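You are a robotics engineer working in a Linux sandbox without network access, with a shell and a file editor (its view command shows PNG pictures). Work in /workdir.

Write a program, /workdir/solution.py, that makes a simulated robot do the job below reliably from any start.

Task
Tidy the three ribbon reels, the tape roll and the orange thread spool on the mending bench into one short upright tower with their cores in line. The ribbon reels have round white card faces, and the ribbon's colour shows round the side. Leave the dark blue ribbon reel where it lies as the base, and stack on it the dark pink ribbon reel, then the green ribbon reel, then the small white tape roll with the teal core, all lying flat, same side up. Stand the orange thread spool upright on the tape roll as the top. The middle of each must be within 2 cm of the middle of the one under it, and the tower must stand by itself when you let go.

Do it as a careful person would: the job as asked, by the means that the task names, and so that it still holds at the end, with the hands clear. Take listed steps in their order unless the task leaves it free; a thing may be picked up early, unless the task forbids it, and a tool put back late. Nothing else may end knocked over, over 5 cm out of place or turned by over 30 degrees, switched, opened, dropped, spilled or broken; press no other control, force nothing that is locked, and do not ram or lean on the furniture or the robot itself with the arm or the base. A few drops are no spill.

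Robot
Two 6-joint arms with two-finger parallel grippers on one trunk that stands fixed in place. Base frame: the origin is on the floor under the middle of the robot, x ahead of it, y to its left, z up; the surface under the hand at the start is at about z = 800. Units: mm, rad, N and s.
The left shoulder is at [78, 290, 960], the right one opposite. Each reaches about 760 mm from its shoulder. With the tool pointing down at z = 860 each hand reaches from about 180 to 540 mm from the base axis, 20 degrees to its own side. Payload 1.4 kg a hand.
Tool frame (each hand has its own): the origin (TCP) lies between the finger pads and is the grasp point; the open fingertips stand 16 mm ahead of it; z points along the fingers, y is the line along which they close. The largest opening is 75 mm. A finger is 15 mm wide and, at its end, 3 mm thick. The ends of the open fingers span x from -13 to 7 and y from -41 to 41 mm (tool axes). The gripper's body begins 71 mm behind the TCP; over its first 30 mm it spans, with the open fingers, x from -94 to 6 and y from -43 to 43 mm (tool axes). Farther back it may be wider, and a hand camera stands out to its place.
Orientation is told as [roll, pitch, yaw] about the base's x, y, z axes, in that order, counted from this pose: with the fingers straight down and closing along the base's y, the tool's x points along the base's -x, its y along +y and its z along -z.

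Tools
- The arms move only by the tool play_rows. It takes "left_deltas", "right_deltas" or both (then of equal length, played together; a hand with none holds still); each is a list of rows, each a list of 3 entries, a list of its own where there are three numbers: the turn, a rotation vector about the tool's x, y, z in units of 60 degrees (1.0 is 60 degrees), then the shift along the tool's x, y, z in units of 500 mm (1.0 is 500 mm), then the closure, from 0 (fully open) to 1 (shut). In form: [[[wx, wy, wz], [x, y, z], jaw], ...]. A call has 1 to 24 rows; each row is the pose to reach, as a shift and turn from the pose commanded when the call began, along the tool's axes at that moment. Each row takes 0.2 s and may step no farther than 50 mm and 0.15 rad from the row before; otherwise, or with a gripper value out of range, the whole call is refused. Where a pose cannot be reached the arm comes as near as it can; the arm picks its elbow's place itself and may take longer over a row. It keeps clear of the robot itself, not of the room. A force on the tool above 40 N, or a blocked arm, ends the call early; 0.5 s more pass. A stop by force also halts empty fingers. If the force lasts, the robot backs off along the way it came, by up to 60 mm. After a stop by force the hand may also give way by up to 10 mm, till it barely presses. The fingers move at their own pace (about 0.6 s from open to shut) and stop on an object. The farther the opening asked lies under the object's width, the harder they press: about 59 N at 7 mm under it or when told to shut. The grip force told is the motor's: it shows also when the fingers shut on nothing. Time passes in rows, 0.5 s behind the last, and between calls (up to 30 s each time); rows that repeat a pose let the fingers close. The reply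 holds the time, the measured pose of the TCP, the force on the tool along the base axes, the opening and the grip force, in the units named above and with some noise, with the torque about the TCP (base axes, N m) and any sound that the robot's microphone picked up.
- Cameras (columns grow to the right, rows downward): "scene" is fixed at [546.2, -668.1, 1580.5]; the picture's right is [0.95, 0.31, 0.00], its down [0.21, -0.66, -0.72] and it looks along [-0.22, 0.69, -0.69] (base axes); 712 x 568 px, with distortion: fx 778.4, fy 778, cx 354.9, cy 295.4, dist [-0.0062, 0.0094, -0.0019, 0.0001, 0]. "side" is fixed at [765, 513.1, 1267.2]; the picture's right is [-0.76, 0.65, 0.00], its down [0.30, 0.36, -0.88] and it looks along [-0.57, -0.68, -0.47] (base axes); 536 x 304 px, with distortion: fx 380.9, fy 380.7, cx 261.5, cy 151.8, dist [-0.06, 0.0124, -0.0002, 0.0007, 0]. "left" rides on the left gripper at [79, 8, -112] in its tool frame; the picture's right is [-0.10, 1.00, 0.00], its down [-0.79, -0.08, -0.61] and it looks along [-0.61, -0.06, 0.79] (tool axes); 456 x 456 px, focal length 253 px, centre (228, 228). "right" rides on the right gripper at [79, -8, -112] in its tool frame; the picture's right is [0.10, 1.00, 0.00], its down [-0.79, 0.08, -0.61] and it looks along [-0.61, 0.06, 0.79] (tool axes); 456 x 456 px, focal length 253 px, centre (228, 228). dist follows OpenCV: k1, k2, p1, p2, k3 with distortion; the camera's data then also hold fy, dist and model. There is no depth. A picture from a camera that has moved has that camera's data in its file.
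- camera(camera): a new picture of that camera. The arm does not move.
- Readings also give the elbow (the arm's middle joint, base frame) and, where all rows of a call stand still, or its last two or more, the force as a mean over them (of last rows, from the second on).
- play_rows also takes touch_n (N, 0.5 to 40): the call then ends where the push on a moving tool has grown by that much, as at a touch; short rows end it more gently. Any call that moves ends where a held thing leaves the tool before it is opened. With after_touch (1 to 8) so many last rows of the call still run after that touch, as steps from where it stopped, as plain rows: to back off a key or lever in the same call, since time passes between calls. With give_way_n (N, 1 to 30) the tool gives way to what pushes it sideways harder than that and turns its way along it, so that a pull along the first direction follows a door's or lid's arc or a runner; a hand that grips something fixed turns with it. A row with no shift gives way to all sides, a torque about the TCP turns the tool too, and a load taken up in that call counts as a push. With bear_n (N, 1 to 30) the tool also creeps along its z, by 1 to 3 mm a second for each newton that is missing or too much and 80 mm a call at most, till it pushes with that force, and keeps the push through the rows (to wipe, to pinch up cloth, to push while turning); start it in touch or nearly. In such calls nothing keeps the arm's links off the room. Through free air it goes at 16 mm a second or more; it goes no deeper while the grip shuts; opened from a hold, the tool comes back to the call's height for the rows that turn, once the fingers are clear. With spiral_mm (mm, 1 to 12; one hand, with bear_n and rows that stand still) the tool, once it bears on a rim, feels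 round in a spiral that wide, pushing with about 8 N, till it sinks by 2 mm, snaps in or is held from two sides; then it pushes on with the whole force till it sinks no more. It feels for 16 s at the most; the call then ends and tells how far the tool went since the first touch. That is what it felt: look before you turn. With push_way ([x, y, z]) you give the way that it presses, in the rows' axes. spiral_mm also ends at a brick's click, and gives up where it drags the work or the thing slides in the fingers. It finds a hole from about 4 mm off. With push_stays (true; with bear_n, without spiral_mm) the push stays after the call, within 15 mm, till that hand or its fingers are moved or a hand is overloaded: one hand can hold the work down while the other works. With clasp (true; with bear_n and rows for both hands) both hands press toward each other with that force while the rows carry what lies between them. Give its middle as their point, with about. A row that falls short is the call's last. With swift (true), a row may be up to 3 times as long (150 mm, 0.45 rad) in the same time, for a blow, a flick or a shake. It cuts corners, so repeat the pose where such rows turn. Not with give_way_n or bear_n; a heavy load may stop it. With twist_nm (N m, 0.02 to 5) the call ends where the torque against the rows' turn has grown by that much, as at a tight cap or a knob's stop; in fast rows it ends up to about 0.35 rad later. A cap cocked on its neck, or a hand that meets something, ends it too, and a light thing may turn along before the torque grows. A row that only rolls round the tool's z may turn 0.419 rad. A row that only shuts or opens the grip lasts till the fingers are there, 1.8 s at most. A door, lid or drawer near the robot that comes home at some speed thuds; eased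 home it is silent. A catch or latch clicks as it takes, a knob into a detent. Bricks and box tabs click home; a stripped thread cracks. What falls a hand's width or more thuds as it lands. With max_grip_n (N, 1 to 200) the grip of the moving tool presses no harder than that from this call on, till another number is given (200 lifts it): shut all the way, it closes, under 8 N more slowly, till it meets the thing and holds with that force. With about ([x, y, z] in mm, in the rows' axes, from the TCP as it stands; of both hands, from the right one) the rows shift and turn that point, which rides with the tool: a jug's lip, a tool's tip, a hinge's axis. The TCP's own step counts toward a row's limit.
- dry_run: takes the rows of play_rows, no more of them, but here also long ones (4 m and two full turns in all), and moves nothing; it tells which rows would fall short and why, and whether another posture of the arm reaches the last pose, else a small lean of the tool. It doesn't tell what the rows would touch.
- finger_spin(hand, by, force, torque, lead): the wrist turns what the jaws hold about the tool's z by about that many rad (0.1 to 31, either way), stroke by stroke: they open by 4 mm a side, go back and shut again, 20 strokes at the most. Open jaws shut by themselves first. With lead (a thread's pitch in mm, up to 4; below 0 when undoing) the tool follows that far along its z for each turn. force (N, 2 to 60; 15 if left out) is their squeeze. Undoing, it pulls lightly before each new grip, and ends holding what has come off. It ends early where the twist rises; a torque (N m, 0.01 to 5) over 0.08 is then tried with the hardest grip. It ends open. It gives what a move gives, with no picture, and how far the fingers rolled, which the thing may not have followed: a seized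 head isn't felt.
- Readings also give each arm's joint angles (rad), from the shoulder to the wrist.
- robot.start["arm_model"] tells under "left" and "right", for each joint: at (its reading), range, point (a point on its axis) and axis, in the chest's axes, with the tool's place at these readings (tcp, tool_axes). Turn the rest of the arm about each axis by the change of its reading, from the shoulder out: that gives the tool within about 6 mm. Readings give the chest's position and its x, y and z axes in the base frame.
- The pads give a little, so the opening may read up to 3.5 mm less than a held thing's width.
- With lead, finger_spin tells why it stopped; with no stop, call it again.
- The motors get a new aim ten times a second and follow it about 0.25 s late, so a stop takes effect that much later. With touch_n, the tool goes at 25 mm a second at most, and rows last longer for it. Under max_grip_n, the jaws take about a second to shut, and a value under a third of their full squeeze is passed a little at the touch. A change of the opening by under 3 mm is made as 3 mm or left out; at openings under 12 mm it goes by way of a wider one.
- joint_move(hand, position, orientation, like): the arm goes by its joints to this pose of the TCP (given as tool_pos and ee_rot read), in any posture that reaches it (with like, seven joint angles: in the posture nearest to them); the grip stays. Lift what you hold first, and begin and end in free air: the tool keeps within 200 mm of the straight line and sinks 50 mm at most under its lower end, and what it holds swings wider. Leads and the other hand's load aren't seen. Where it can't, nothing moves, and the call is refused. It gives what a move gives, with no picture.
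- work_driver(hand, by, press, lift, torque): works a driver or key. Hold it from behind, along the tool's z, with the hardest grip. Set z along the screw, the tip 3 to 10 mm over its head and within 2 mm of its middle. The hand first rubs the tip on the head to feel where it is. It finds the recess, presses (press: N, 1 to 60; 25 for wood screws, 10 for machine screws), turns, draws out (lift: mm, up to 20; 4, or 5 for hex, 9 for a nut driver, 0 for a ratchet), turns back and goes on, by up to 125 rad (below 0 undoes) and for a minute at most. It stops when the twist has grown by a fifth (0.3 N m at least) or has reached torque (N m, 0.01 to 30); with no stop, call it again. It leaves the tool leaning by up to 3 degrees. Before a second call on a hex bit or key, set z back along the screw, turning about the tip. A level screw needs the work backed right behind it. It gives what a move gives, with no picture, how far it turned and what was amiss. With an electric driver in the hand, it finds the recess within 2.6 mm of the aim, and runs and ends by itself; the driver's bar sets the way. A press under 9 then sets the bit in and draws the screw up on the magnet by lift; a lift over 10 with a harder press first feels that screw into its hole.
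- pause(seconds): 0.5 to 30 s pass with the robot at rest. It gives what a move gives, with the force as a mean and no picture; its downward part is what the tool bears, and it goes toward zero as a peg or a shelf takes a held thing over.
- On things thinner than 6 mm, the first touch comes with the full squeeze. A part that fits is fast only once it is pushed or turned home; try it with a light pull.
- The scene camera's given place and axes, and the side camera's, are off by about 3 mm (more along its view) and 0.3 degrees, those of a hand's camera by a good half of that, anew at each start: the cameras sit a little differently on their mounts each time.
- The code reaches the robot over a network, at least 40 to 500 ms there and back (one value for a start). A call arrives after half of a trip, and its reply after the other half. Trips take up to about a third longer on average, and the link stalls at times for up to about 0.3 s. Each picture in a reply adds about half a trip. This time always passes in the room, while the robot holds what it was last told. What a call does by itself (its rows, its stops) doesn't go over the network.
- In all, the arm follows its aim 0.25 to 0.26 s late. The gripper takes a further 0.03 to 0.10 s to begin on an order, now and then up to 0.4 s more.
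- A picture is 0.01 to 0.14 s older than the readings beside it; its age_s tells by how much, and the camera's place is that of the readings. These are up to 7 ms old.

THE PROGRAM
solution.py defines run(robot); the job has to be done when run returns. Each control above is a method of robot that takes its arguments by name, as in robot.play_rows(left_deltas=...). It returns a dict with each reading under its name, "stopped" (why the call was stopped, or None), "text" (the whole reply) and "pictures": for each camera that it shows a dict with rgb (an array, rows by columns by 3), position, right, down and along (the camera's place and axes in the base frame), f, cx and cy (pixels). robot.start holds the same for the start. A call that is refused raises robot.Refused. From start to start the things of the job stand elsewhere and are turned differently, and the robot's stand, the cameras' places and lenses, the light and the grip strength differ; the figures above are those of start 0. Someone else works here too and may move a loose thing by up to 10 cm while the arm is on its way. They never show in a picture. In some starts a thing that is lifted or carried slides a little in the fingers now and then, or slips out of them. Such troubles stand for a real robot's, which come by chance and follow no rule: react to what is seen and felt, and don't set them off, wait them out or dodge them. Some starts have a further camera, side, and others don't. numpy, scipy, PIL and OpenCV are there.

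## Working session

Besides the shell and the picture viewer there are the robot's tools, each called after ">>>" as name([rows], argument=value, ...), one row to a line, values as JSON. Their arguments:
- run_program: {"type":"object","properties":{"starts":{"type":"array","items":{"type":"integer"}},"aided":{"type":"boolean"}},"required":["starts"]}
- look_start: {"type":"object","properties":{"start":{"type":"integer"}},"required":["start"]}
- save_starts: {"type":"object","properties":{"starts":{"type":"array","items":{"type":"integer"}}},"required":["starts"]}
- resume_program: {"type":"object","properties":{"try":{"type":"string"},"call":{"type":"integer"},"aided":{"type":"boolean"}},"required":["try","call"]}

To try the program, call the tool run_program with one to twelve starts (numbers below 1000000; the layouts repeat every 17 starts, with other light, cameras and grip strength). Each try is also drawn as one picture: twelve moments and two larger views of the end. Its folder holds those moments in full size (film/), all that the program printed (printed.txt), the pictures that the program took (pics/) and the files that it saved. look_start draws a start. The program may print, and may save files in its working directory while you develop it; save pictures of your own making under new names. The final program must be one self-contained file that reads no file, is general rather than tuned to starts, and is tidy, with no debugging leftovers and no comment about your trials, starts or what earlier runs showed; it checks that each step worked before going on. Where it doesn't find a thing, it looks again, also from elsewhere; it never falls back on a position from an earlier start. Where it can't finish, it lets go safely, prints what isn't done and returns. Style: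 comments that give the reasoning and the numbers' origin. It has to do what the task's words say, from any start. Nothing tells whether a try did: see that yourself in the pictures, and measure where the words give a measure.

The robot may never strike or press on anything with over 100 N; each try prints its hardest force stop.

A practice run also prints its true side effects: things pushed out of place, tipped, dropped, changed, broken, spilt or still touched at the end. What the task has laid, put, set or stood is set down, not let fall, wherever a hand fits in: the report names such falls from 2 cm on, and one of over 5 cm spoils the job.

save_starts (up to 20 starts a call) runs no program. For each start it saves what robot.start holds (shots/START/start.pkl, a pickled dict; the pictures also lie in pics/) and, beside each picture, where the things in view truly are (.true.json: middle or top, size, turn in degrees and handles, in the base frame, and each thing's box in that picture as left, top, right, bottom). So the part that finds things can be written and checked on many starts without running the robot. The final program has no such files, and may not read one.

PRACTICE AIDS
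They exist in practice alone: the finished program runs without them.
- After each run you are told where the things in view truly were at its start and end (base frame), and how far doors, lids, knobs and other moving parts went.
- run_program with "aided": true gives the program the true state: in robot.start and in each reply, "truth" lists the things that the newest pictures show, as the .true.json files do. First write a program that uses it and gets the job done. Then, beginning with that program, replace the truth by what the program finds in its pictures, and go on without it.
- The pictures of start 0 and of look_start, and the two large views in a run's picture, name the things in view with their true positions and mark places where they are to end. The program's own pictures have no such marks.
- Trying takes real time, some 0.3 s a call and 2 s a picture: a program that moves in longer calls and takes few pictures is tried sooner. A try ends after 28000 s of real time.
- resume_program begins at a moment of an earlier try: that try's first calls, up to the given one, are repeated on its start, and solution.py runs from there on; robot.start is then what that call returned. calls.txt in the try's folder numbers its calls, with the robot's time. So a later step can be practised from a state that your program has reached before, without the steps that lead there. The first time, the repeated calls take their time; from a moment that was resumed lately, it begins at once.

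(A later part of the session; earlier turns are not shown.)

```bash
cd /workdir && cat p4_plan.py
```

```text
# ---------------------------------------------------------------- choosing grips and ways

# ahead: how far in front of the TCP the thing's core crosses the fingers. tips: height of the
# fingertips over the thing's underside. opening: the jaws before and after the grip. leeway: how
# far off in depth and height the hand may shut. A reel is held by its upper rim, which then lies at
# the TCP; the low tape roll only reaches the fingers' ends; the spool is held just above its middle.
# The second choices, nearer the fingertips, are for things far away or close to the sewing machine.
Grip = namedtuple("Grip", "ahead tips opening leeway cost")
GRIPS = {REEL: (Grip(2.0, 4.5, FULL_OPENING, 3.2, 0), Grip(10.0, 4.5, FULL_OPENING, 2.5, 8)),
         TAPE: (Grip(11.0, 2.5, 62.0, 2.2, 0),),
         SPOOL: (Grip(0.0, 16.0, 56.0, 4.5, 0), Grip(8.0, 20.0, 46.0, 2.8, 6))}
# Firm for things of a few grams, yet gentle on card.
GRIP_FORCE = 12.0
# Heights over the final pose from which the hand first looks before a grip and a set-down.
LOOK_HEIGHT, OFFER_HEIGHT = 65.0, 35.0
# The hand leans outward: that lengthens its reach, keeps the gripper's body off the sewing
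# machine and shows the camera the ribbon. Beyond 55 degrees the camera would touch the bench.
TILTS = np.radians(np.arange(10, 56, 5))
# A spool that has fallen over is taken from above, so that the hand is nearly level once it stands.
RIGHTING_TILTS = np.radians(np.arange(50, 91, 5))
# The least room that the hand must have beside everything that it is not to touch.
LEAST_ROOM = 4.0
# A second transfer is worth it where the direct one leaves only about 6 mm of room.
RELAY_COST = 14.0

# A hold is the thing as it sits in the fingers: a body in tool axes.
# A stance is the hand's turn about the thing's core, and how much farther out it leans than the hold asks.
Stance = namedtuple("Stance", "cost yaw lean")
Plan = namedtuple("Plan", "cost arm grip hold stance")


def planned_hold(shape, grip, tilt):
    axes = hand_turn(0.0, tilt)
    tip_drop = -(axes @ [FINGER_NEAR_EDGE, 0, FINGER_SECTIONS[0, 0]])[2]
    foot = grip.ahead * axes[:, 2] * [1, 1, 0] - (grip.tips + tip_drop) * UP
    return Body(shape, axes.T @ foot, axes.T @ UP)


def hand_pose(hold, body, yaw, lean, height=0.0):
    """The hand's pose at which the hold coincides with body, or a pose that much higher on the way in."""
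    axes = (turn(swing(UP, body.axis)) @ turn(yaw * UP) @ turn([0.0, -lean, 0.0])
            @ turn(swing(FINGERS_DOWN @ hold.axis, UP)) @ FINGERS_DOWN)
    return raised(body.foot - axes @ hold.foot, axes, height), axes


def reachable_pose(arm, hold, body, stance, height=0.0):
    """As hand_pose, leaning out by a few degrees more where the arm turns out to be too short."""
    for extra in np.radians(np.arange(6)):
        pose = hand_pose(hold, body, stance.yaw, stance.lean + extra, height)
        if arm.spare(*pose) >= 0:
            break
    return pose


def raised(place, axes, height):
    """Up, and a little back, since the reach shrinks with height."""
    return place + approach_frame(axes) @ [-0.35 * height, 0, height]


def room(points, obstacles, wall):
    """Least distance from points to the obstacles and the sewing machine."""
    # The machine's bed is 46 mm high; above it only knobs come within 10 mm of its front.
    least = np.min(wall + 10 * (points[:, 2] > BENCH_Z + 55) - points[:, 0])
    for body in obstacles:
        centre, (radius, half) = middle(body), extent(body)
        aside = np.linalg.norm(points[:, :2] - centre[:2], axis=1) - radius
        above = points[:, 2] - centre[2] - half
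        gaps = np.hypot(np.maximum(aside, 0), np.maximum(above, 0)) + np.minimum(np.maximum(aside, above), 0)
        least = min(least, gaps.min())
    return least


def hidden_share(body, eyes, obstacles):
    """The largest share of a body's rims that the obstacles hide from any of the eyes."""
    if not obstacles:
        return 0.0
    rim = body.shape.radius * ring(12) @ turn(swing(UP, body.axis)).T
    points = np.vstack([body.foot + rim, top(body) + rim])
    return max(np.any([behind(other, hull(other.shape), eye, points, 3.0) for other in obstacles], axis=0).mean()
               for eye in eyes)


def best_stance(arm, hold, opening, body, height, obstacles, wall, lean=0.0):
    """The best turn of the hand about a body's core for coming down on it; None if there is none."""
    hand = hand_points(opening, arm.camera)
    bearing = arm.bearing(body.foot)
    best = None
    for yaw in bearing + np.radians(sorted(range(-90, 91, 10) if is_upright(body) else range(-180, 180, 10), key=abs)):
        place, axes = hand_pose(hold, body, yaw, lean)
        cost = 3 * np.linalg.norm(swing(turn(bearing * UP)[:, 1], axes[:, 1])) ** 2
        if (best and cost >= best.cost) or abs(axes[2, 1]) > 0.5:
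            continue
        points = hand @ axes.T
        stops = np.linspace(place, raised(place, axes, height), 4)
        spare = min(arm.spare(stop, axes) for stop in stops[[0, -1]])
        if spare < 0 or place[2] + points[:, 2].min() < BENCH_Z + 1:
            continue
        body_over_bench = place[2] + points[hand[:, 2] < -40, 2].min() - BENCH_Z
        gap = min(body_over_bench, room(np.vstack(stops[:, None] + points), obstacles, wall))
        hidden = hidden_share(body, stops + axes @ arm.camera, obstacles)
        if gap < LEAST_ROOM or hidden > 0.5:
            continue
        cost += max(0, 22 - gap) ** 2 / 20 + max(0, 22 - spare) ** 2 / 40 + 40 * hidden ** 2
        cost += 10 * sum(np.linalg.norm(place - p) < 25 and angle_between(axes, r) < 0.3 for p, r in arm.shunned)
        if best is None or cost < best.cost:
            best = Stance(cost, yaw, lean)
    return best


def stances(arms, body, height, obstacles, wall, tilts=None):
    """The best stance for every arm, grip and tilt that has one."""
    if tilts is None:
        tilts = TILTS if body.axis[2] > 0.7 else RIGHTING_TILTS
    found = {(arm, grip, tilt): best_stance(arm, planned_hold(body.shape, grip, tilt), grip.opening,
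                                            body, height, obstacles, wall)
             for arm in arms for grip in GRIPS[body.shape] for tilt in tilts}
    return {key: stance for key, stance in found.items() if stance}


def best_plan(shape, picks, places):
    """The cheapest hold that suits both ends. The thing stays level in it; being round, it may be turned."""
    return min((Plan(stance.cost + places[arm, grip, tilt].cost + grip.cost + 12 * (tilt - np.radians(25)) ** 2,
                     arm, grip, planned_hold(shape, grip, tilt), stance)
                for (arm, grip, tilt), stance in picks.items() if (arm, grip, tilt) in places),
               key=lambda plan: plan.cost, default=None)


def grip_cost(arms, body, obstacles, wall):
    return min((stance.cost + grip.cost for (_, grip, _), stance
                in stances(arms, body, LOOK_HEIGHT, obstacles, wall).items()), default=np.inf)


def next_move(arms, bench):
    """The thing to take next, and whether it may go straight onto the tower."""
    tower = bench.tower()
    wanted = ORDER[len(tower)]
    for name in tower[-1:] + [wanted]:
        if bench.uppermost(name) != name:
            return bench.uppermost(name), bench.uppermost(name) == wanted
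    # The growing tower may hem a later thing in: that is moved into the open while it can be.
    for name in [name for name in ORDER[max(len(tower), 1):] if name in bench.at]:
        body = bench.at[name]
        if len(bench.pile(name)) > 1:
            continue
        under, _, later = bench.foreseen(name)
        cost = grip_cost(arms, body, under + later, bench.wall)
        bearable = 8 + (grip_cost(arms, body, under[:1], bench.wall) if cost > 8 else 0)
        if cost <= bearable:
            continue
        neighbours = sorted((other for other in bench.at if other not in (name, ORDER[0])),
                            key=lambda other: apart(bench.at[other].foot, body.foot))
        for count in range(len(neighbours) + 1):
            if grip_cost(arms, body, bench.others(name, *neighbours[:count]), bench.wall) <= bearable:
                first = bench.uppermost(neighbours[0] if count else name)
                return first, first == wanted
    return wanted, bool(tower)


def plan_move(arms, bench, name, may_stack):
    """How to take a thing, and the spot on the bench where it must be set down first, if any."""
    body = bench.at[name]
    beside = bench.others(*(bench.pile(name) if is_upright(body) else [name]))
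    picks = stances(arms, body, LOOK_HEIGHT, beside, bench.wall)
    under, target, later = bench.foreseen(name)
    places = stances(arms, target, OFFER_HEIGHT, later, bench.wall, np.union1d(TILTS, RIGHTING_TILTS))
    direct = best_plan(body.shape, picks, places) if may_stack else None
    best = (direct.cost, direct, None) if direct else (np.inf, None, None)
    # A relay can do no better than the easiest grip and the easiest set-down.
    least = RELAY_COST + sum(min((stance.cost + key[1].cost for key, stance in ends.items()), default=np.inf)
                             for ends in (picks, places))
    for spot in sorted(bench.free_spots(body.shape), key=lambda spot: apart(spot.foot, body.foot)):
        if best[0] <= least + 4:
            break
        stops = stances(arms, spot, LOOK_HEIGHT, bench.others(name) + under, bench.wall)
        first, second = best_plan(body.shape, picks, stops), best_plan(body.shape, stops, places)
        if first and second and RELAY_COST + first.cost + second.cost < best[0]:
            best = (RELAY_COST + first.cost + second.cost, first, spot)
    return best[1:]


def way(arm, goal, goal_axes, load, obstacles, wall):
    """Poses from where the hand is to goal, rising only as far as needed to pass over things.

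    load is what the hand holds, in tool axes, or None. A load is carried low, so that it takes
    no harm should it slip; the empty hand stays above anything that may be put in its way.
    """
    start, start_axes = arm.place, arm.axes
    points = hand_points(arm.opening, arm.camera)
    floor, margin = (20.0, 20.0) if load else (SPOOL.height + 10, 25.0)
    if load:
        rim = load.shape.radius * ring(16) @ turn(swing(UP, load.axis)).T
        points = np.vstack([points, load.foot, load.foot + rim, top(load) + rim])
    places, turns = map(np.array, zip((start, start_axes), *steps_to((start, start_axes), (goal, goal_axes), 15, 0.08)))
    for place, axes in zip(places, turns):
        offsets = points @ axes.T
        lowest = BENCH_Z + floor - offsets[:, 2].min()
        place[2] = lowest if load else max(place[2], lowest)
        for body in obstacles:
            centre, (radius, half) = middle(body), extent(body)
            over = np.linalg.norm((place + offsets - centre)[:, :2], axis=1) < radius + margin
            if over.any():
                place[2] = max(place[2], centre[2] + half + margin - offsets[over, 2].min())
    places[[0, -1], 2] = np.maximum(places[[0, -1], 2], [start[2], goal[2]])
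    # Climb and sink at 45 degrees at most, so that the trailing arm cuts no corner.
    steps_between = np.abs(np.subtract.outer(range(len(places)), range(len(places))))
    places[:, 2] = np.max(places[:, 2] - 15 * steps_between, axis=1)
    for place, axes in zip(places, turns):
        inward = unit((arm.base - place) * [1, 1, 0])
        while apart(place, arm.base) > 350 and min(arm.spare(place, axes),
                                                   room(place + points @ axes.T, [], wall)) < 0:
            place += 3 * inward
    return list(zip(places, turns)) + [(goal, goal_axes)]
```

```bash
cd /workdir && cat p5_task.py devwrap.py build.sh inject.py
```

```text
# ---------------------------------------------------------------- the job

class Setback(Exception):
    """A step did not work out; the job looks at the bench again and goes on from what it sees."""


def note(*words):
    print(*[np.round(w, 1) if isinstance(w, (np.ndarray, float)) else w for w in words])


@contextmanager
def shunning(arm, pose):
    """Remember a pose at which a step fails, so that the next plan prefers another."""
    try:
        yield
    except (Setback, Halted):
        arm.shunned.append(pose)
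        raise


class Load:
    """A thing in the fingers."""

    def __init__(self, name, plan, hold, source, spot):
        self.name, self.arm, self.grip, self.hold = name, plan.arm, plan.grip, hold
        self.source, self.stance = source, plan.stance
        # Where on the bench it is to be set down; None where it goes onto the tower.
        self.spot = spot
        self.setbacks = 0

    @property
    def body(self):
        return self.arm.from_tool(self.hold)

    @property
    def is_held(self):
        return self.arm.jaw == 1 and self.arm.opening > 8


class Job:
    # Four transfers take eight steps; the rest is for relays and for mending what goes wrong.
    MOST_STEPS = 30
    # Where a hand goes to look for what the fixed cameras do not show: all over the bench's free part.
    LOOKOUTS = ((380.0, 120.0), (380.0, -120.0), (260.0, 130.0), (260.0, -130.0), (480.0, 200.0), (480.0, -200.0))

    def __init__(self, robot):
        self.robot = robot
        self.arms = [Arm(robot, hand) for hand in ("left", "right")]
        views = {name: View(robot.start["pictures"][name])
                 for name in ("scene", "side") if name in robot.start["pictures"]}
        self.bench = Bench(list(views.values()))
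        self.bench.survey(views.values(), ORDER)
        # The fixed cameras' places, moved so that they agree on the things.
        self.eyes = {name: view.eye - self.bench.camera_error(view) for name, view in views.items()}
        self.load = None
        # Whether anything may have happened to the things since they were last seen.
        self.shaken = False
        self.troubles = (Setback, Halted, robot.Refused)

    # ---- getting about

    def travel(self, arm, goal, axes):
        hold = self.load.hold if self.load and self.load.arm is arm else None
        arm.follow(way(arm, goal, axes, hold, self.bench.others(), self.bench.wall), 18.0 if hold else 30.0)

    def rise(self, arm, height):
        arm.go(raised(arm.place, arm.axes, height), arm.axes)

    def park(self, *arms):
        """Beside the work and above everything, out of the other arm's and the cameras' way."""
        for arm in arms:
            if not arm.parked:
                place = np.array([290.0, 440.0 * arm.side, BENCH_Z + 170])
                self.travel(arm, place, hand_turn(arm.bearing(place), np.radians(10)))
                arm.renew_aim()
                arm.parked = True

    def clear_for(self, arm):
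        self.park(*(other for other in self.arms if other is not arm))

    # ---- looking

    def views(self, *hand_views):
        """The given views and then the fixed cameras', each taken only when it is asked for."""
        fixed = (View(self.robot.camera(camera=name)["pictures"][name], eye) for name, eye in self.eyes.items())
        for view in chain(hand_views, fixed):
            view.carried = [self.load.body] if self.load else []
            yield view

    def survey(self, names):
        """Make sure of where things are, looking from ever more places; return those not seen."""
        lost = self.bench.survey(self.views(), names)
        if lost:
            note("  hidden", lost)
            self.park(*self.arms)
            lost = self.bench.survey(self.views(), lost, may_have_fallen=True)
        for x, y in self.LOOKOUTS:
            if lost:
                note("  lookout", x, y, lost)
                arm = self.arms[y < 0]
                self.clear_for(arm)
                self.travel(arm, np.array([x, y, BENCH_Z + 150]), hand_turn(0.0, np.radians(10)))
                lost = self.bench.survey([arm.look()], lost, may_have_fallen=True)
        note("survey", {n[:5]: np.round(b.foot).astype(int).tolist() for n, b in self.bench.at.items()}, lost)
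        return lost

    def glance(self, names, *hand_views):
        """Look whether loose things have been moved meanwhile. What the arm hides is taken to have stayed."""
        before, tower = dict(self.bench.at), self.bench.tower()
        names = [name for name in names if name not in tower or len(tower) == 1]
        self.bench.survey(self.views(*hand_views), names)
        return [name for name in names if apart(before[name].foot, self.bench.at[name].foot) > 15]

    def neighbours(self, name):
        return self.bench.others(name) + ([self.load.body] if self.load else [])

    def see(self, arm, view, name, first=False):
        """Fit a resting thing in a hand picture and correct the arm's pose by it; return the corrected view."""
        body, others = self.bench.at[name], self.neighbours(name)
        stacked = len(self.bench.pile(name)) > 1
        # Later looks know just where to expect the thing, but the hand's shadow dims its edges.
        doubt = (28, (15, 15, 5 if stacked else 15), 0.06) if first else (8, 4.0, 0.003)
        found = locate(view, body, others, *doubt, name if stacked else None)
        note("  see", name, "off", found.body.foot - body.foot, "lean", np.degrees(swing(found.body.axis, body.axis)), "sup", round(found.support * 100), found.count)
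        if (found.support < (GOOD_SUPPORT if first else FAIR_SUPPORT) or found.count < 20
                or (stacked and abs(found.body.foot[2] - body.foot[2]) > 13)):
            if name not in self.bench.tower():
                # It is searched for afresh, as a fixed camera might keep to a false sighting.
                del self.bench.at[name]
            raise Setback(f"the {name} is not where it was")
        truly = ribbon_name(view, found.body, others)
        if truly not in (None, name) and truly in self.bench.at:
            # The close view knows better than the fixed cameras did.
            self.bench.at[name], self.bench.at[truly] = self.bench.at[truly], body
            raise Setback(f"what was taken for the {name} is the {truly}")
        arm.correct(found.body, body)
        return arm.view(view.picture)

    def see_load(self, just_gripped=False):
        """Take a picture and look whether the held thing has slid or turned in the fingers.

        White on white leaves a fit loose, so each freer explanation has to be clearly better.
        """
        load, arm = self.load, self.load.arm
        if not load.is_held:
            raise Setback(f"the {load.name} is not in the fingers")
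        view, guess, others = arm.look(), load.body, self.bench.others()
        kept = fit(view, guess, 2.0 if just_gripped else 0.05, 0.002, others, 2.0)
        best = kept
        for lean, pivots, gain in ((0.002, [0], 0.12), (0.2, [-0.35, 0, 0.35], 0.17)):
            if best.support > 0.8:
                break
            guesses = []
            for pivot, slide, creep in product(pivots, (0, 7, 14), (-5, 0, 5)):
                axis = turn(pivot * arm.axes[:, 1]) @ guess.axis
                centre = middle(guess) + approach_frame(arm.axes) @ [creep, 0, -slide]
                guesses.append(Body(guess.shape, centre - axis * guess.shape.height / 2, axis))
            found = max((fit(view, body, 5.0, lean, others, 4.0) for body in guesses), key=lambda f: f.support)
            if found.support > max(best.support + gain, GOOD_SUPPORT):
                best = found
        note("  held off", best.body.foot - guess.foot, "lean", np.degrees(swing(best.body.axis, UP)), "sup", round(kept.support * 100), round(best.support * 100), best.count, "w", arm.opening)
        if best.support < FAIR_SUPPORT and load.spot is None:
            load.spot = load.source
            raise Setback(f"the {load.name} does not sit well in the fingers")
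        if best is not kept or just_gripped:
            load.hold = arm.to_tool(best.body)
        return view

    def measure(self, view, name, span):
        """Note where a stacked thing stands, from a hand picture whose pose is known; tell whether it showed."""
        body = self.bench.at[name]
        found = locate(view, body, self.neighbours(name), span, (8, 8, 1.5), 0.01, name)
        note("  measure", name, found.body.foot - body.foot, "sup", round(found.support * 100), found.count)
        # Of the tape roll, white on white, little more than its core may show.
        if found.support < GOOD_SUPPORT or found.count < (10 if body.shape is TAPE else 20):
            return False
        self.bench.at[name] = standing_on(body.foot[2], found.body)
        return True

    # ---- picking up

    def fetch(self):
        """Pick up the next thing of the tower, or whatever lies in the way."""
        name, may_stack = next_move(self.arms, self.bench)
        plan, spot = plan_move(self.arms, self.bench, name, may_stack)
        if plan is None:
            raise Setback(f"no hand can bring the {name} to its place")
        arm, grip, body = plan.arm, plan.grip, self.bench.at[name]
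        note("PLAN", name, arm.hand, "cost", float(plan.cost), "tilt", np.degrees(np.arccos(-plan.hold.axis[2])), "grip", grip.ahead, "spot", spot and spot.foot)
        self.clear_for(arm)
        arm.shift[:2] /= 2
        arm.jaw = 1 - grip.opening / FULL_OPENING
        pose = partial(reachable_pose, arm, plan.hold, body, plan.stance)
        with shunning(arm, pose()):
            self.travel(arm, *pose(LOOK_HEIGHT))
            expected = arm.place
            view = self.see(arm, arm.look(), name, first=True)
            # A large correction may as well mean that the thing itself has been moved.
            moved = self.glance([name]) if apart(expected, arm.place) > 15 else []
            moved = moved or self.glance([other for other in self.bench.at if other != name], view)
            if moved:
                raise Setback(f"the {moved[0]} has been moved")
            # Line up with the fingertips just over the thing, where a sideways step still harms nothing.
            self.steer(arm, name, partial(pose, 2 * extent(body)[1] - grip.tips + 12), (4.0, 1.3, 6.0))
            self.steer(arm, name, pose, (grip.leeway, 3.0, grip.leeway))

        # The fingers will push the thing to the middle between them.
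        hold = arm.to_tool(self.bench.at.pop(name))
        hold.foot[1] -= middle(hold)[1]
        self.load = Load(name, plan, hold, body, spot)
        arm.set_jaws(0.0, max_grip_n=GRIP_FORCE)
        self.rise(arm, 25.0)
        self.glance(list(self.bench.at), self.see_load(just_gripped=True))

    def steer(self, arm, name, pose, leeway):
        """Bring the hand to pose() by what its camera shows of a resting thing."""
        arm.go(*pose())
        for tries_left in range(5, -1, -1):
            self.see(arm, self.see_load() if self.load else arm.look(), name)
            note("   miss", arm.miss(pose()[0]))
            # Friction may make the hand hunt round its goal; the leeway has a margin of half again.
            if arm.settle(*pose(), np.multiply(leeway, 1.0 if tries_left > 2 else 1.5)):
                return
        raise Setback(f"the hand did not get into place at the {name}")

    # ---- setting down

    def stance_at(self, target, leave_out, most_lean):
        """A stance for setting the load down; let go while leaning a little, it settles by itself."""
        load = self.load
        for lean in sorted(np.radians(np.arange(-most_lean, most_lean + 1, 4)), key=abs):
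            stance = best_stance(load.arm, load.hold, load.grip.opening, target, OFFER_HEIGHT,
                                 self.bench.others(*leave_out), self.bench.wall, lean)
            if stance:
                return stance
        return None

    def offer(self, target, stance, height):
        """The hand's pose with the load's lowest edge that high over target."""
        load = self.load
        axes = reachable_pose(load.arm, load.hold, target, stance, height)[1]
        dip = target.shape.radius * np.linalg.norm(np.cross(axes @ load.hold.axis, target.axis))
        return reachable_pose(load.arm, load.hold, target._replace(foot=target.foot + dip * UP), stance, height)

    def deliver(self):
        """Stand the held thing on the tower if that is its turn and can be done, else on the bench."""
        load, tower = self.load, self.bench.tower()
        if (load.spot is None and load.setbacks < 3 and tower and ORDER[len(tower)] == load.name
                and self.bench.uppermost(tower[-1]) == tower[-1]):
            stance = self.stance_at(self.tower_top(), tower, 4)
            if stance:
                with shunning(load.arm, self.offer(self.tower_top(), stance, 0.0)):
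                    return self.stack(tower, stance)
        near = (load.spot or load.source).foot
        spots = sorted(self.bench.free_spots(load.hold.shape), key=lambda spot: apart(spot.foot, near))
        # A spool topples from 30 degrees on, and sooner as it rocks; the flat things cannot.
        for most_lean, spot in product((4, 12) if load.hold.shape is SPOOL else (4, 32), spots):
            stance = self.stance_at(spot, (), most_lean)
            if stance:
                return self.set_aside(spot, stance)
        # What the hand has come from, it can go back to.
        return self.set_aside(load.source, load.stance)

    def tower_top(self):
        return Body(self.load.hold.shape, top(self.bench.at[self.bench.tower()[-1]]), UP)

    def stack(self, tower, stance):
        arm, name = self.load.arm, self.load.name
        # The highest reel shows the most edges, and its ribbon tells it from the others.
        mark = [member for member in tower if member in REELS][-1]
        arm.shift[:2] /= 2
        self.travel(arm, *self.offer(self.tower_top(), stance, OFFER_HEIGHT))
        view = self.see(arm, self.see_load(), mark, first=True)
        if tower[-1] != mark and not (self.measure(view, tower[-1], 8) and self.bench.tower() == tower):
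            raise Setback(f"the {tower[-1]} is not where it was")
        # Line up while still clear of the tower: a sideways step in touch would drag it along.
        target = self.tower_top()
        self.steer(arm, mark, partial(self.offer, target, stance, 12.0), (2.5, 2.0, 5.0))
        self.set_down(target, stance, 0.0)
        if not self.measure(arm.look(), name, 14):
            raise Setback(f"the {name} is not where it was put")

    def set_aside(self, spot, stance):
        self.travel(self.load.arm, *self.offer(spot, stance, 20.0))
        self.see_load()
        # Nothing shows the bench's height here, so the soft arm aims a little below it.
        self.set_down(spot, stance, 2.0)

    def set_down(self, target, stance, press):
        load, arm = self.load, self.load.arm
        pose = partial(self.offer, target._replace(foot=target.foot - press * UP), stance, 0.0)
        arm.go(*pose())
        self.see_load()
        for _ in range(2):
            note("   down", arm.miss(pose()[0]))
            gap = arm.miss(pose()[0])[2] - press
            if gap > 2.5:
                arm.go(arm.place - gap * UP, arm.axes)
        self.bench.at[load.name] = standing_on(target.foot[2], load.body)
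        arm.set_jaws(load.grip.opening)
        self.load = None
        self.rise(arm, target.shape.height + 15)

    # ---- the whole

    def regroup(self):
        """After a setback: get clear of the things and look at all of them again."""
        load = self.load
        if load and load.arm.jaw == 1:
            # This also gives the fingers time to shut, if the thing has left them.
            self.rise(load.arm, 15.0)
        if load and load.is_held:
            load.setbacks += 1
            if self.bench.survey(self.views(load.arm.look()), [name for name in ORDER if name != load.name]):
                load.setbacks += 1
        else:
            self.withdraw()

    def withdraw(self):
        self.load = None
        for arm in self.arms:
            if not arm.parked:
                self.rise(arm, 45.0)
        self.park(*self.arms)

    def step(self):
        """Pick up or set down one thing; tell whether there is more that can be done."""
        if self.shaken:
            self.regroup()
        if self.load:
            self.shaken = False
            self.deliver()
            return True
        tower = self.bench.tower()
        if tower == ORDER:
            # Only with the hands away does it show whether the tower stands by itself.
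            self.park(*self.arms)
        lost = self.survey([name for name in ORDER if self.shaken or tower == ORDER or name not in tower])
        self.shaken = False
        for name in lost:
            self.bench.at.pop(name, None)
        tower = self.bench.tower()
        if tower == ORDER or ORDER[len(tower)] in lost:
            return False
        self.fetch()
        return True

    def build(self):
        """Work until the tower stands or nothing more helps, and end with the hands empty and away."""
        for arm in self.arms:
            arm.renew_aim()
        for _ in range(self.MOST_STEPS):
            try:
                if not self.step():
                    break
            except self.troubles as trouble:
                print("Setback:", trouble)
                self.shaken = True
        for _ in range(3):
            with suppress(*self.troubles):
                if self.load and self.load.is_held:
                    self.load.spot = self.load.source
                    self.deliver()
                return self.withdraw()


def run(robot):
    job = Job(robot)
    job.build()
    undone = ORDER[len(job.bench.tower()):]
    print("Not done: " + ", ".join(undone) + " not in the tower." if undone else "The tower stands.")


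import pickle, traceback
_run = run
def run(robot):
    log = [('start', None, robot.start)]
    recs = []
    nm = lambda s: 'REEL' if s is REEL else 'TAPE' if s is TAPE else 'SPOOL'
    pk = lambda b: (nm(b.shape), b.foot.copy(), b.axis.copy())
    G = globals()
    if '_hv' not in G: G['_hv'] = HandView.__init__; G['_loc'] = locate
    def hv(s, picture, *a):
        _hv(s, picture, *a); s.rec = (len(log) - 1, [np.copy(x) for x in a])
    HandView.__init__ = hv
    def loc(view, body, others, *a):
        r = _loc(view, body, others, *a)
        if view.by_hand: recs.append((view.rec, pk(body), [pk(o) for o in others], a, pk(r.body), r.support, r.count))
        return r
    G['locate'] = loc
    last = [None]
    class W:
        start = robot.start; Refused = robot.Refused
        def __getattr__(s, n):
            def f(**k):
                r = getattr(robot, n)(**k); log.append((n, k, r))
                if r.get('stopped'): print('   STOP', len(log) - 1, r['stopped'])
                if 'sound' in r.get('text', '') or 'heard' in r.get('text', ''): print('   SOUND', len(log) - 1, [l for l in r['text'].split('\n') if 'sound' in l or 'heard' in l])
                if n == 'camera':
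                    t = [(t['centre'], t.get('tilt')) for t in r.get('truth', []) if t['name'] in ('ribbon reel', 'surgical tape roll', 'thread spool') and (t['foot_top_z'][0] > 801 or t.get('tilt'))]
                    print('      #%d' % (len(log) - 1), k['camera'], [x for x in t if x not in (last[0] or [])]); last[0] = t
                return r
            return f
    import io, contextlib
    buf = io.StringIO()
    try:
        with contextlib.redirect_stdout(buf):
            try: _run(W())
            except Exception: print('CRASH', traceback.format_exc())
    finally:
        open('out.txt', 'w').write(buf.getvalue())
        pickle.dump(log, open('log.pkl', 'wb')); pickle.dump(recs, open('recs.pkl', 'wb'))
        print(buf.getvalue()[-120:])
#!/bin/bash
# lib.py: all parts, for offline tests;  solution.py: the parts plus whatever is named
cat p0_head.py p1_vision.py p2_*.py p3_*.py p4_*.py p5_*.py 2>/dev/null > lib.py
cat lib.py "$@" > solution.py


# dev only: provoke troubles, chosen by the layout
SCEN = {382: [('drop', 'spool', .35)], 439: [('drop', 'spool', .85)], 347: [('drop', 'green reel', -42), ('shift', 'tape roll')],
        343: [('drop', 'pink reel', -40), ('drop', 'tape roll', -36)], 406: [('shift', 'pink reel'), ('shift', 'green reel'), ('drop', 'spool', -22)],
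        461: [('drop', 'green reel', -22), ('drop', 'tape roll', .5), ('shift', 'spool')]}
_run2 = run
_travel, _deliver = Job.travel, Job.deliver
def run(robot):
    scen = list(SCEN.get(int(robot.start['truth'][0]['centre'][0]), []))
    def travel(s, arm, goal, axes):
        for e in scen:
            if s.load and e[0] == 'drop' and e[1] == s.load.name and s.load.spot is None:
                scen.remove(e)
                path = way(arm, goal, axes, s.load.hold, s.bench.others(), s.bench.wall)
                if e[2] > 0: path = path[:max(1, int(len(path) * e[2]))]
                else:
                    t = s.tower_top().foot
                    d = [apart(p + a @ s.load.hold.foot, t) for p, a in path]
                    path = path[:1 + int(np.argmin(np.abs(np.array(d) + e[2])))]
                arm.follow(path, 18.0); print('INJECT', e, s.load.body.foot.round())
                arm.set_jaws(75.0); arm.set_jaws(0.0)
                raise Halted('injected')
        _travel(s, arm, goal, axes)
    def deliver(s):
        for e in scen:
            if e[0] == 'shift' and e[1] == s.load.name:
                scen.remove(e); print('INJECT', e)
                for n in s.bench.tower(): s.bench.at[n] = s.bench.at[n]._replace(foot=s.bench.at[n].foot + [-30, 55 * s.load.arm.side, 0])
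        _deliver(s)
    Job.travel, Job.deliver = travel, deliver
    _run2(robot)
```

```bash
cd /workdir && ls runs | tail -20; sed -n 75,185p runs/010_start64/out.txt | cut -c1-220
```

```text
008_start33
009_start33
009_start34
009_start36
009_start39
009_start40
009_start42
009_start44
010_start1001
010_start2002
010_start3003
010_start4004
010_start5005
010_start52
010_start54
010_start55
010_start60
010_start6006
010_start63
010_start64
  see tape roll off [ 1.6  3.  -2.7] lean [ 0.4 -1.2  0. ] sup 100 75
      #70 left []
  see tape roll off [1.3 1.5 0.2] lean [ 0.   0.1 -0. ] sup 95 71
   miss [-2.  -0.9 -0.9]
      #72 left []
  see tape roll off [-0.7 -2.4  0.3] lean [ 0.   0.1 -0. ] sup 84 58
   miss [1.7 1.9 0.2]
      #75 left [([621.0, 99.0, 825.0], 1)]
  held off [ 0.2  0.3 -0.9] lean [-0.1 -0.2  0. ] sup 81 81 54 w 40.7
      #77 left [([617.0, 17.0, 913.0], 1)]
  held off [-0. -0.  0.] lean [ 0.   0.1 -0. ] sup 72 72 54 w 40.7
  see green reel off [0.3 5.  5.3] lean [-2.2 -0.9  0. ] sup 58 62
Setback: the green reel is not where it was
      #79 left [([612.0, 19.0, 922.0], 2)]
      #81 left [([619.0, 20.0, 916.0], 1)]
  held off [ 0. -0.  0.] lean [ 0.1  0.7 -0. ] sup 71 71 53 w 40.7
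  see green reel off [5.6 7.6 5. ] lean [-1.1 -1.3  0. ] sup 73 72
      #83 left [([623.0, 24.0, 893.0], 2)]
  held off [-0. -0.  0.] lean [ 0.6  0.5 -0. ] sup 61 61 44 w 40.7
  see green reel off [2.8 2.  0.9] lean [ 0.  -0.1  0. ] sup 53 46
   miss [-0.9 -3.1  0.8]
      #85 left [([626.0, 26.0, 889.0], 1)]
  held off [-0. -0.  0.] lean [ 1.2  0.9 -0. ] sup 81 81 46 w 40.7
  see green reel off [ 1.3 -0.1 -1.4] lean [-0. -0.  0.] sup 52 38
   miss [-3.5 -1.4 -4.6]
      #87 left [([627.0, 26.0, 893.0], 1)]
  held off [-0. -0.  0.] lean [ 1.4  0.9 -0. ] sup 65 65 45 w 40.7
  see green reel off [0.4 0.3 1.5] lean [ 0. -0.  0.] sup 53 41
   miss [-0.8 -0.8 -1.6]
      #89 left [([632.0, 22.0, 888.0], 1)]
  held off [-0. -0.  0.] lean [ 2.4  2.4 -0. ] sup 81 81 46 w 40.7
   down [-0.7 -1.5  4. ]
   down [-1.4 -1.9 -1. ]
      #93 left [([632.0, 22.0, 878.0], 0)]
  measure tape roll [-5.3  6.9 -2.5] sup 74 37
      #94 scene []
survey {'spool': [665, -115, 800], 'blue ': [638, 6, 800], 'pink ': [635, 7, 824], 'green': [635, 10, 848], 'tape ': [627, 16, 872]} []
PLAN spool right cost 18.4 tilt 55.0 grip 8.0 spot None
      #100 right []
  see spool off [-0.6  5.7 -0. ] lean [-0.4  0.7  0. ] sup 93 79
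      #102 right []
  see spool off [ 0.2 -0.2 -0.4] lean [-0.  0.  0.] sup 89 76
   miss [-1.5  0.  -2.5]
      #104 right []
  see spool off [ 7.7 -1.5 -1. ] lean [-0. -0.  0.] sup 69 59
   miss [-8.5  0.3  1.5]
      #106 right []
  see spool off [-0.9  0.6  0.5] lean [-0.1  0.   0. ] sup 64 54
   miss [2.5 0.2 2.1]
      #109 right [([657.0, -112.0, 841.0], 1)]
  held off [-6.1  0.3  2.5] lean [ 0.2 -1.1  0. ] sup 71 71 60 w 29.3
      #111 right [([624.0, 10.0, 944.0], 1)]
  held off [-0.  0.  0.] lean [ 0.1 -0.2  0. ] sup 76 76 65 w 29.3
  see green reel off [-1.2  0.8  1.3] lean [ 0.4 -0.3  0. ] sup 91 63
  measure tape roll [-0.6  4.3  0.9] sup 90 45
Setback: the tape roll is not where it was
      #113 right [([619.0, 7.0, 952.0], 1)]
      #115 right [([561.0, -98.0, 840.0], 1)]
  held off [-0.  0.  0.] lean [ 0.1 -0.4  0. ] sup 71 71 60 w 29.3
      #117 right []
  held off [-0.  0.  0.] lean [ 0.1 -0.1  0. ] sup 78 78 66 w 29.3
   down [ 0.  -0.4  1.3]
   down [ 0.  -0.4  1.3]
      #120 scene []
survey {'blue ': [638, 6, 800], 'pink ': [635, 7, 824], 'green': [635, 10, 848], 'tape ': [627, 21, 872], 'spool': [565, -100, 800]} []
PLAN tape roll right cost 2.3 tilt 50.0 grip 11.0 spot None
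      #122 right []
  see tape roll off [ 2.1  1.4 -0.2] lean [ 0.8 -0.5  0. ] sup 100 48
      #123 scene []
      #125 right []
  see tape roll off [-2.2 -0.5  0.7] lean [-0.  0.  0.] sup 70 38
   miss [ 2.7 -0.6 -2. ]
      #127 right []
  see tape roll off [-2.1 -0.4  0.1] lean [-0. -0.  0.] sup 84 47
   miss [ 5.7 -0.5  7. ]
      #129 right []
  see tape roll off [-2.5 -1.7  1.1] lean [-0.1  0.1  0. ] sup 82 45
   miss [ 4.4  0.8 -3.4]
      #131 right []
  see tape roll off [-0.7 -0.4  0.2] lean [-0.   0.1  0. ] sup 80 44
   miss [-0.8  1.1 -3.3]
      #133 right []
  see tape roll off [-0.2 -0.2  0.2] lean [-0.  0.  0.] sup 85 46
   miss [-0.2  1.   2.5]
Setback: the tape roll is not in the fingers
      #141 scene [([641.0, 12.0, 836.0], 0), ([647.0, 32.0, 878.0], 0)]
      #142 side []
survey {'blue ': [638, 6, 800], 'pink ': [635, 7, 824], 'green': [635, 10, 848], 'spool': [565, -100, 800], 'tape ': [644, 24, 872]} []
PLAN tape roll right cost 3.3 tilt 55.0 grip 11.0 spot None
      #145 right []
  see tape roll off [ 3.9 10.1 -1.5] lean [ 0.3  0.2 -0. ] sup 75 42
      #146 scene []
      #148 right []
  see tape roll off [-1.1 -0.4  0.1] lean [-0.  0.  0.] sup 67 37
   miss [ 0.5 -0.2  0.9]
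      #150 right []
  see tape roll off [-1.6  0.8  0.2] lean [-0.1  0.1  0. ] sup 77 43
   miss [ 2.  -0.5  1.6]
      #153 right [([640.0, 12.0, 836.0], 0), ([638.0, 28.0, 896.0], 1)]
  held off [ 0.3  0.4 -1.5] lean [ 0.  -0.3  0. ] sup 79 79 59 w 40.7
      #154 scene []
      #156 right [([623.0, 7.0, 908.0], 1)]
  held off [ 0.  0. -0.] lean [ 0.5 -0.6  0. ] sup 76 76 57 w 40.7
  see green reel off [ 6.5 -3.2  0.3] lean [-1.   1.4  0. ] sup 73 77
      #158 right [([634.0, 7.0, 888.0], 1)]
  held off [ 0. -0. -0.] lean [ 0.4 -0.6  0. ] sup 76 76 52 w 40.7
  see green reel off [ 0.5  1.2 -0.9] lean [-0.1 -0.1  0. ] sup 74 75
   miss [-3.3 -0.6 -1.8]
      #160 right [([637.0, 8.0, 889.0], 1)]
  held off [ 0. -0.  0.] lean [ 0.6 -0.4  0. ] sup 77 77 58 w 40.7
  see green reel off [-0.6 -0.2  0.5] lean [-0.1  0.   0. ] sup 69 74
```

```bash
cd /workdir && sed -n 108,128p runs/010_start54/out.txt | cut -c1-220; echo ------; sed -n 80,130p runs/010_start60/out.txt | cut -c1-220; cat v2.py v3.py sl.py st.py
```

```text
   miss [-0.8  0.4 -2.8]
      #93 left [([568.0, -54.0, 878.0], 0)]
  held off [-0. -0. -0.] lean [-0.   0.1  0. ] sup 87 87 47 w 40.9
   down [-0.4 -0.5  1.3]
   down [-0.4 -0.5  1.3]
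      #96 left []
  measure tape roll [1.1 0.2 2.3] sup 90 47
      #97 scene []
survey {'spool': [601, -196, 800], 'blue ': [579, -54, 800], 'pink ': [576, -56, 824], 'green': [574, -55, 848], 'tape ': [574, -55, 872]} []
PLAN spool right cost 0.8 tilt 40.0 grip 0.0 spot None
      #103 right []
  see spool off [ 7.4 33.  18.6] lean [ 0.9 -1.9  0. ] sup 40 32
Setback: the spool is not where it was
      #108 scene []
      #109 side []
survey {'blue ': [579, -54, 800], 'pink ': [576, -56, 824], 'green': [574, -55, 848], 'tape ': [574, -55, 872], 'spool': [646, -160, 800]} []
PLAN spool right cost 0.9 tilt 40.0 grip 0.0 spot None
      #112 right []
  see spool off [-3.8  2.8 -1.3] lean [ 1.7  1.5 -0. ] sup 93 76
      #114 right []
  see spool off [ 0.6 -0.8 -0.3] lean [ 0.  0. -0.] sup 71 59
------
  see green reel off [-0.4 -1.8  0.1] lean [ 0.1  0.1 -0. ] sup 98 125
   miss [-3.9  0.4 -3.2]
      #68 left []
  see green reel off [ 0.1  0.7 -0.1] lean [ 0.1  0.  -0. ] sup 98 124
   miss [ 0.3  0.4 -0.5]
      #71 left [([376.0, 184.0, 837.0], 0)]
  held off [ 1.  -0.5 -0.5] lean [-0.2 -0.5  0. ] sup 97 97 115 w 66.0
      #72 scene [([377.0, 184.0, 837.0], 0)]
      #74 left [([504.0, 129.0, 896.0], 0)]
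  held off [0. 0. 0.] lean [ 0.  -0.1  0. ] sup 99 99 93 w 66.0
  see pink reel off [-1.5  1.7  1.9] lean [-0.1  0.7  0. ] sup 98 49
      #76 left [([508.0, 126.0, 869.0], 0)]
  held off [ 0. -0.  0.] lean [-0.2 -0.4  0. ] sup 97 97 84 w 66.0
  see pink reel off [-0.   0.1  0. ] lean [ 0. -0.  0.] sup 100 10
Setback: the pink reel is not where it was
      #78 left [([501.0, 128.0, 880.0], 1)]
      #79 scene []
      #81 left [([502.0, 132.0, 892.0], 1)]
  held off [ 0. -0.  0.] lean [-0.3 -0.3  0. ] sup 99 99 96 w 66.0
  see pink reel off [0.2 2.5 0.5] lean [ 0.3 -0.3  0. ] sup 96 47
      #83 left [([516.0, 126.0, 880.0], 2)]
  held off [ 0. -0.  0.] lean [ 0.5  1.2 -0. ] sup 99 99 83 w 66.0
  see pink reel off [-0.1  0.7 -0.2] lean [ 0. -0.  0.] sup 96 47
   miss [5.3 1.  5.7]
      #85 left [([511.0, 130.0, 870.0], 1)]
  held off [ 0. -0.  0.] lean [ 0.2  0.8 -0. ] sup 100 100 79 w 66.0
  see pink reel off [ 1.4 -1.8 -2.5] lean [ 0.  0. -0.] sup 100 37
   miss [-3.2  1.6 -1.5]
      #87 left [([512.0, 130.0, 870.0], 1)]
  held off [ 0. -0.  0.] lean [ 0.2  0.3 -0. ] sup 98 98 83 w 66.0
  see pink reel off [-1.8 -1.2  1.3] lean [ 0.1 -0.   0. ] sup 100 45
   miss [-0.8  1.6 -2.7]
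      #89 left [([516.0, 125.0, 864.0], 1)]
  held off [ 0. -0.  0.] lean [ 0.3  0.7 -0. ] sup 99 99 74 w 66.0
   down [1.9 0.5 2.7]
   down [ 1.9 -0.4 -0.8]
      #93 left [([516.0, 124.0, 860.0], 0)]
  measure green reel [0.4 2.7 0.2] sup 97 74
      #94 scene []
      #95 side []
survey {'spool': [541, 39, 800], 'blue ': [518, 122, 800], 'tape ': [574, -52, 800], 'pink ': [517, 122, 824], 'green': [519, 123, 848]} []
PLAN tape roll left cost 1.0 tilt 40.0 grip 11.0 spot None
      #97 left []
  see tape roll off [1.3 3.1 1.7] lean [-0.3  0.1  0. ] sup 100 75
      #98 scene []
      #99 side []
Setback: the spool has been moved
      #104 scene []
survey {'spool': [457, 82, 800], 'blue ': [518, 122, 800], 'tape ': [574, -52, 800], 'pink ': [517, 122, 824], 'green': [519, 123, 848]} []
PLAN tape roll left cost 1.0 tilt 40.0 grip 11.0 spot None
      #107 left []
from dev import *
import sys
ims=[]
for a in sys.argv[1:]:
    run,i=a.split(':'); log=load(run); i=int(i)
    p=list(log[i][2]['pictures'].values())[0]; im=p['rgb'][20:300,88:368].copy() if p['rgb'].shape[0]==456 else cv2.resize(p['rgb'],(280,280)); im=cv2.resize(im,None,fx=1.5,fy=1.5,interpolation=cv2.INTER_CUBIC); cv2.putText(im,a[4:],(5,20),0,.6,(255,0,0),2); ims.append(im)
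sheet(ims,min(4,len(ims)),'viz/a.png')
# draw the recorded locate results: run:idx[:n]
from dev import *
import sys
B=lambda p:L.Body(getattr(L,p[0]),p[1],p[2])
ims=[]
for a in sys.argv[1:]:
    run,idx,*n=a.split(':'); idx=int(idx); n=int(n[0]) if n else 0
    log=load(run); recs=[r for r in pickle.load(open(f'runs/{run}/recs.pkl','rb')) if r[0][0]==idx]
    (i,aa),b,o,args,r,sup,cnt=recs[n]
    v=L.HandView(list(log[i][2]['pictures'].values())[0],*aa); o=[B(x) for x in o]
    f=L.locate(v,B(b),o,*args); print(a,b[0],args,'was',r[1]-b[1],round(sup,2),cnt,'now',f.body.foot-b[1],round(f.support,2),f.count)
    im=draw(v,[f.body],sc=3,others=o); c=(v.project(L.middle(B(b)))*3).astype(int); x=np.clip(c[0]-260,0,456*3-520); y=np.clip(c[1]-240,0,456*3-480)
    im=im[y:y+480,x:x+520].copy(); cv2.putText(im,a[4:],(5,20),0,.6,(255,0,0),2); ims.append(im)
sheet(ims,min(3,len(ims)),'viz/a.png')
# true slides: the held thing's true middle in the hand's read frame, between pictures
from dev import *
import sys,glob
from scipy.spatial.transform import Rotation as R
for d in sorted(sum([glob.glob(f'runs/{a}*') for a in sys.argv[1:]],[])):
    log=load(d[5:]); last=log[0][2]; prev=None; out=[]
    for i,(n,k,r) in enumerate(log):
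        if 'left_tool_pos' in r: last=r
        if n=='camera' and k['camera'] in('left','right'):
            h=k['camera']
            if last[h+'_finger_force']<3: prev=None; continue
            p=np.array(last[h+'_tool_pos']); A=R.from_euler('xyz',last[h+'_ee_rot']).as_matrix()@L.FINGERS_DOWN
            ts=[t for t in r.get('truth',[]) if t['name'] in SH]
            if not ts: continue
            t=min(ts,key=lambda t:np.linalg.norm(np.array(t['centre'])-p)); c=A.T@(np.array(t['centre'])-p)
            if prev is not None and prev[1]==t['name']:
                dd=L.approach_frame(A).T@A@(c-prev[0])
                if np.linalg.norm(dd[[0,2]])>5.5: out.append((i,t['name'][:6],dd.round(0).tolist(),t['tilt']))
            prev=(c,t['name'])
    if out: print(d[5:],out)
import sys,re,glob,numpy as np
for f in sorted(sum([glob.glob(f'runs/{a}*/out.txt') for a in sys.argv[1:]],[])):
    T=open(f).read().split('\n'); num=lambda s:[float(x) for x in re.findall(r'-?\d+\.?\d*',s)]
    see=[num(l.split('sup')[1]) for l in T if l.startswith('  see')]
    me=[num(l.split('sup')[1]) for l in T if l.startswith('  measure')]
    he=[num(l.split('sup')[1]) for l in T if l.startswith('  held')]
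    dn=np.array([num(l)[2] for l in T if l.startswith('   down')] or [0])
    print(f.split('/')[1],'see',len(see),'minsup',min([s[0] for s in see] or [0]),'mincount',min([s[1] for s in see] or [0]),'| meas',min([s[0] for s in me] or [0]),min([s[1] for s in me] or [0]),'| held',min([h[1] for h in he] or [0]),'| down',dn.min(),dn.max(),'|',T[-2][:40])
    for i,l in enumerate(T):
        if any(k in l for k in('Setback','STOP','SOUND','CRASH','lookout','hidden')) or (l.startswith('  held') and num(l.split('sup')[1])[0]!=num(l.split('sup')[1])[1]): print('     ',i,l[:150])
```

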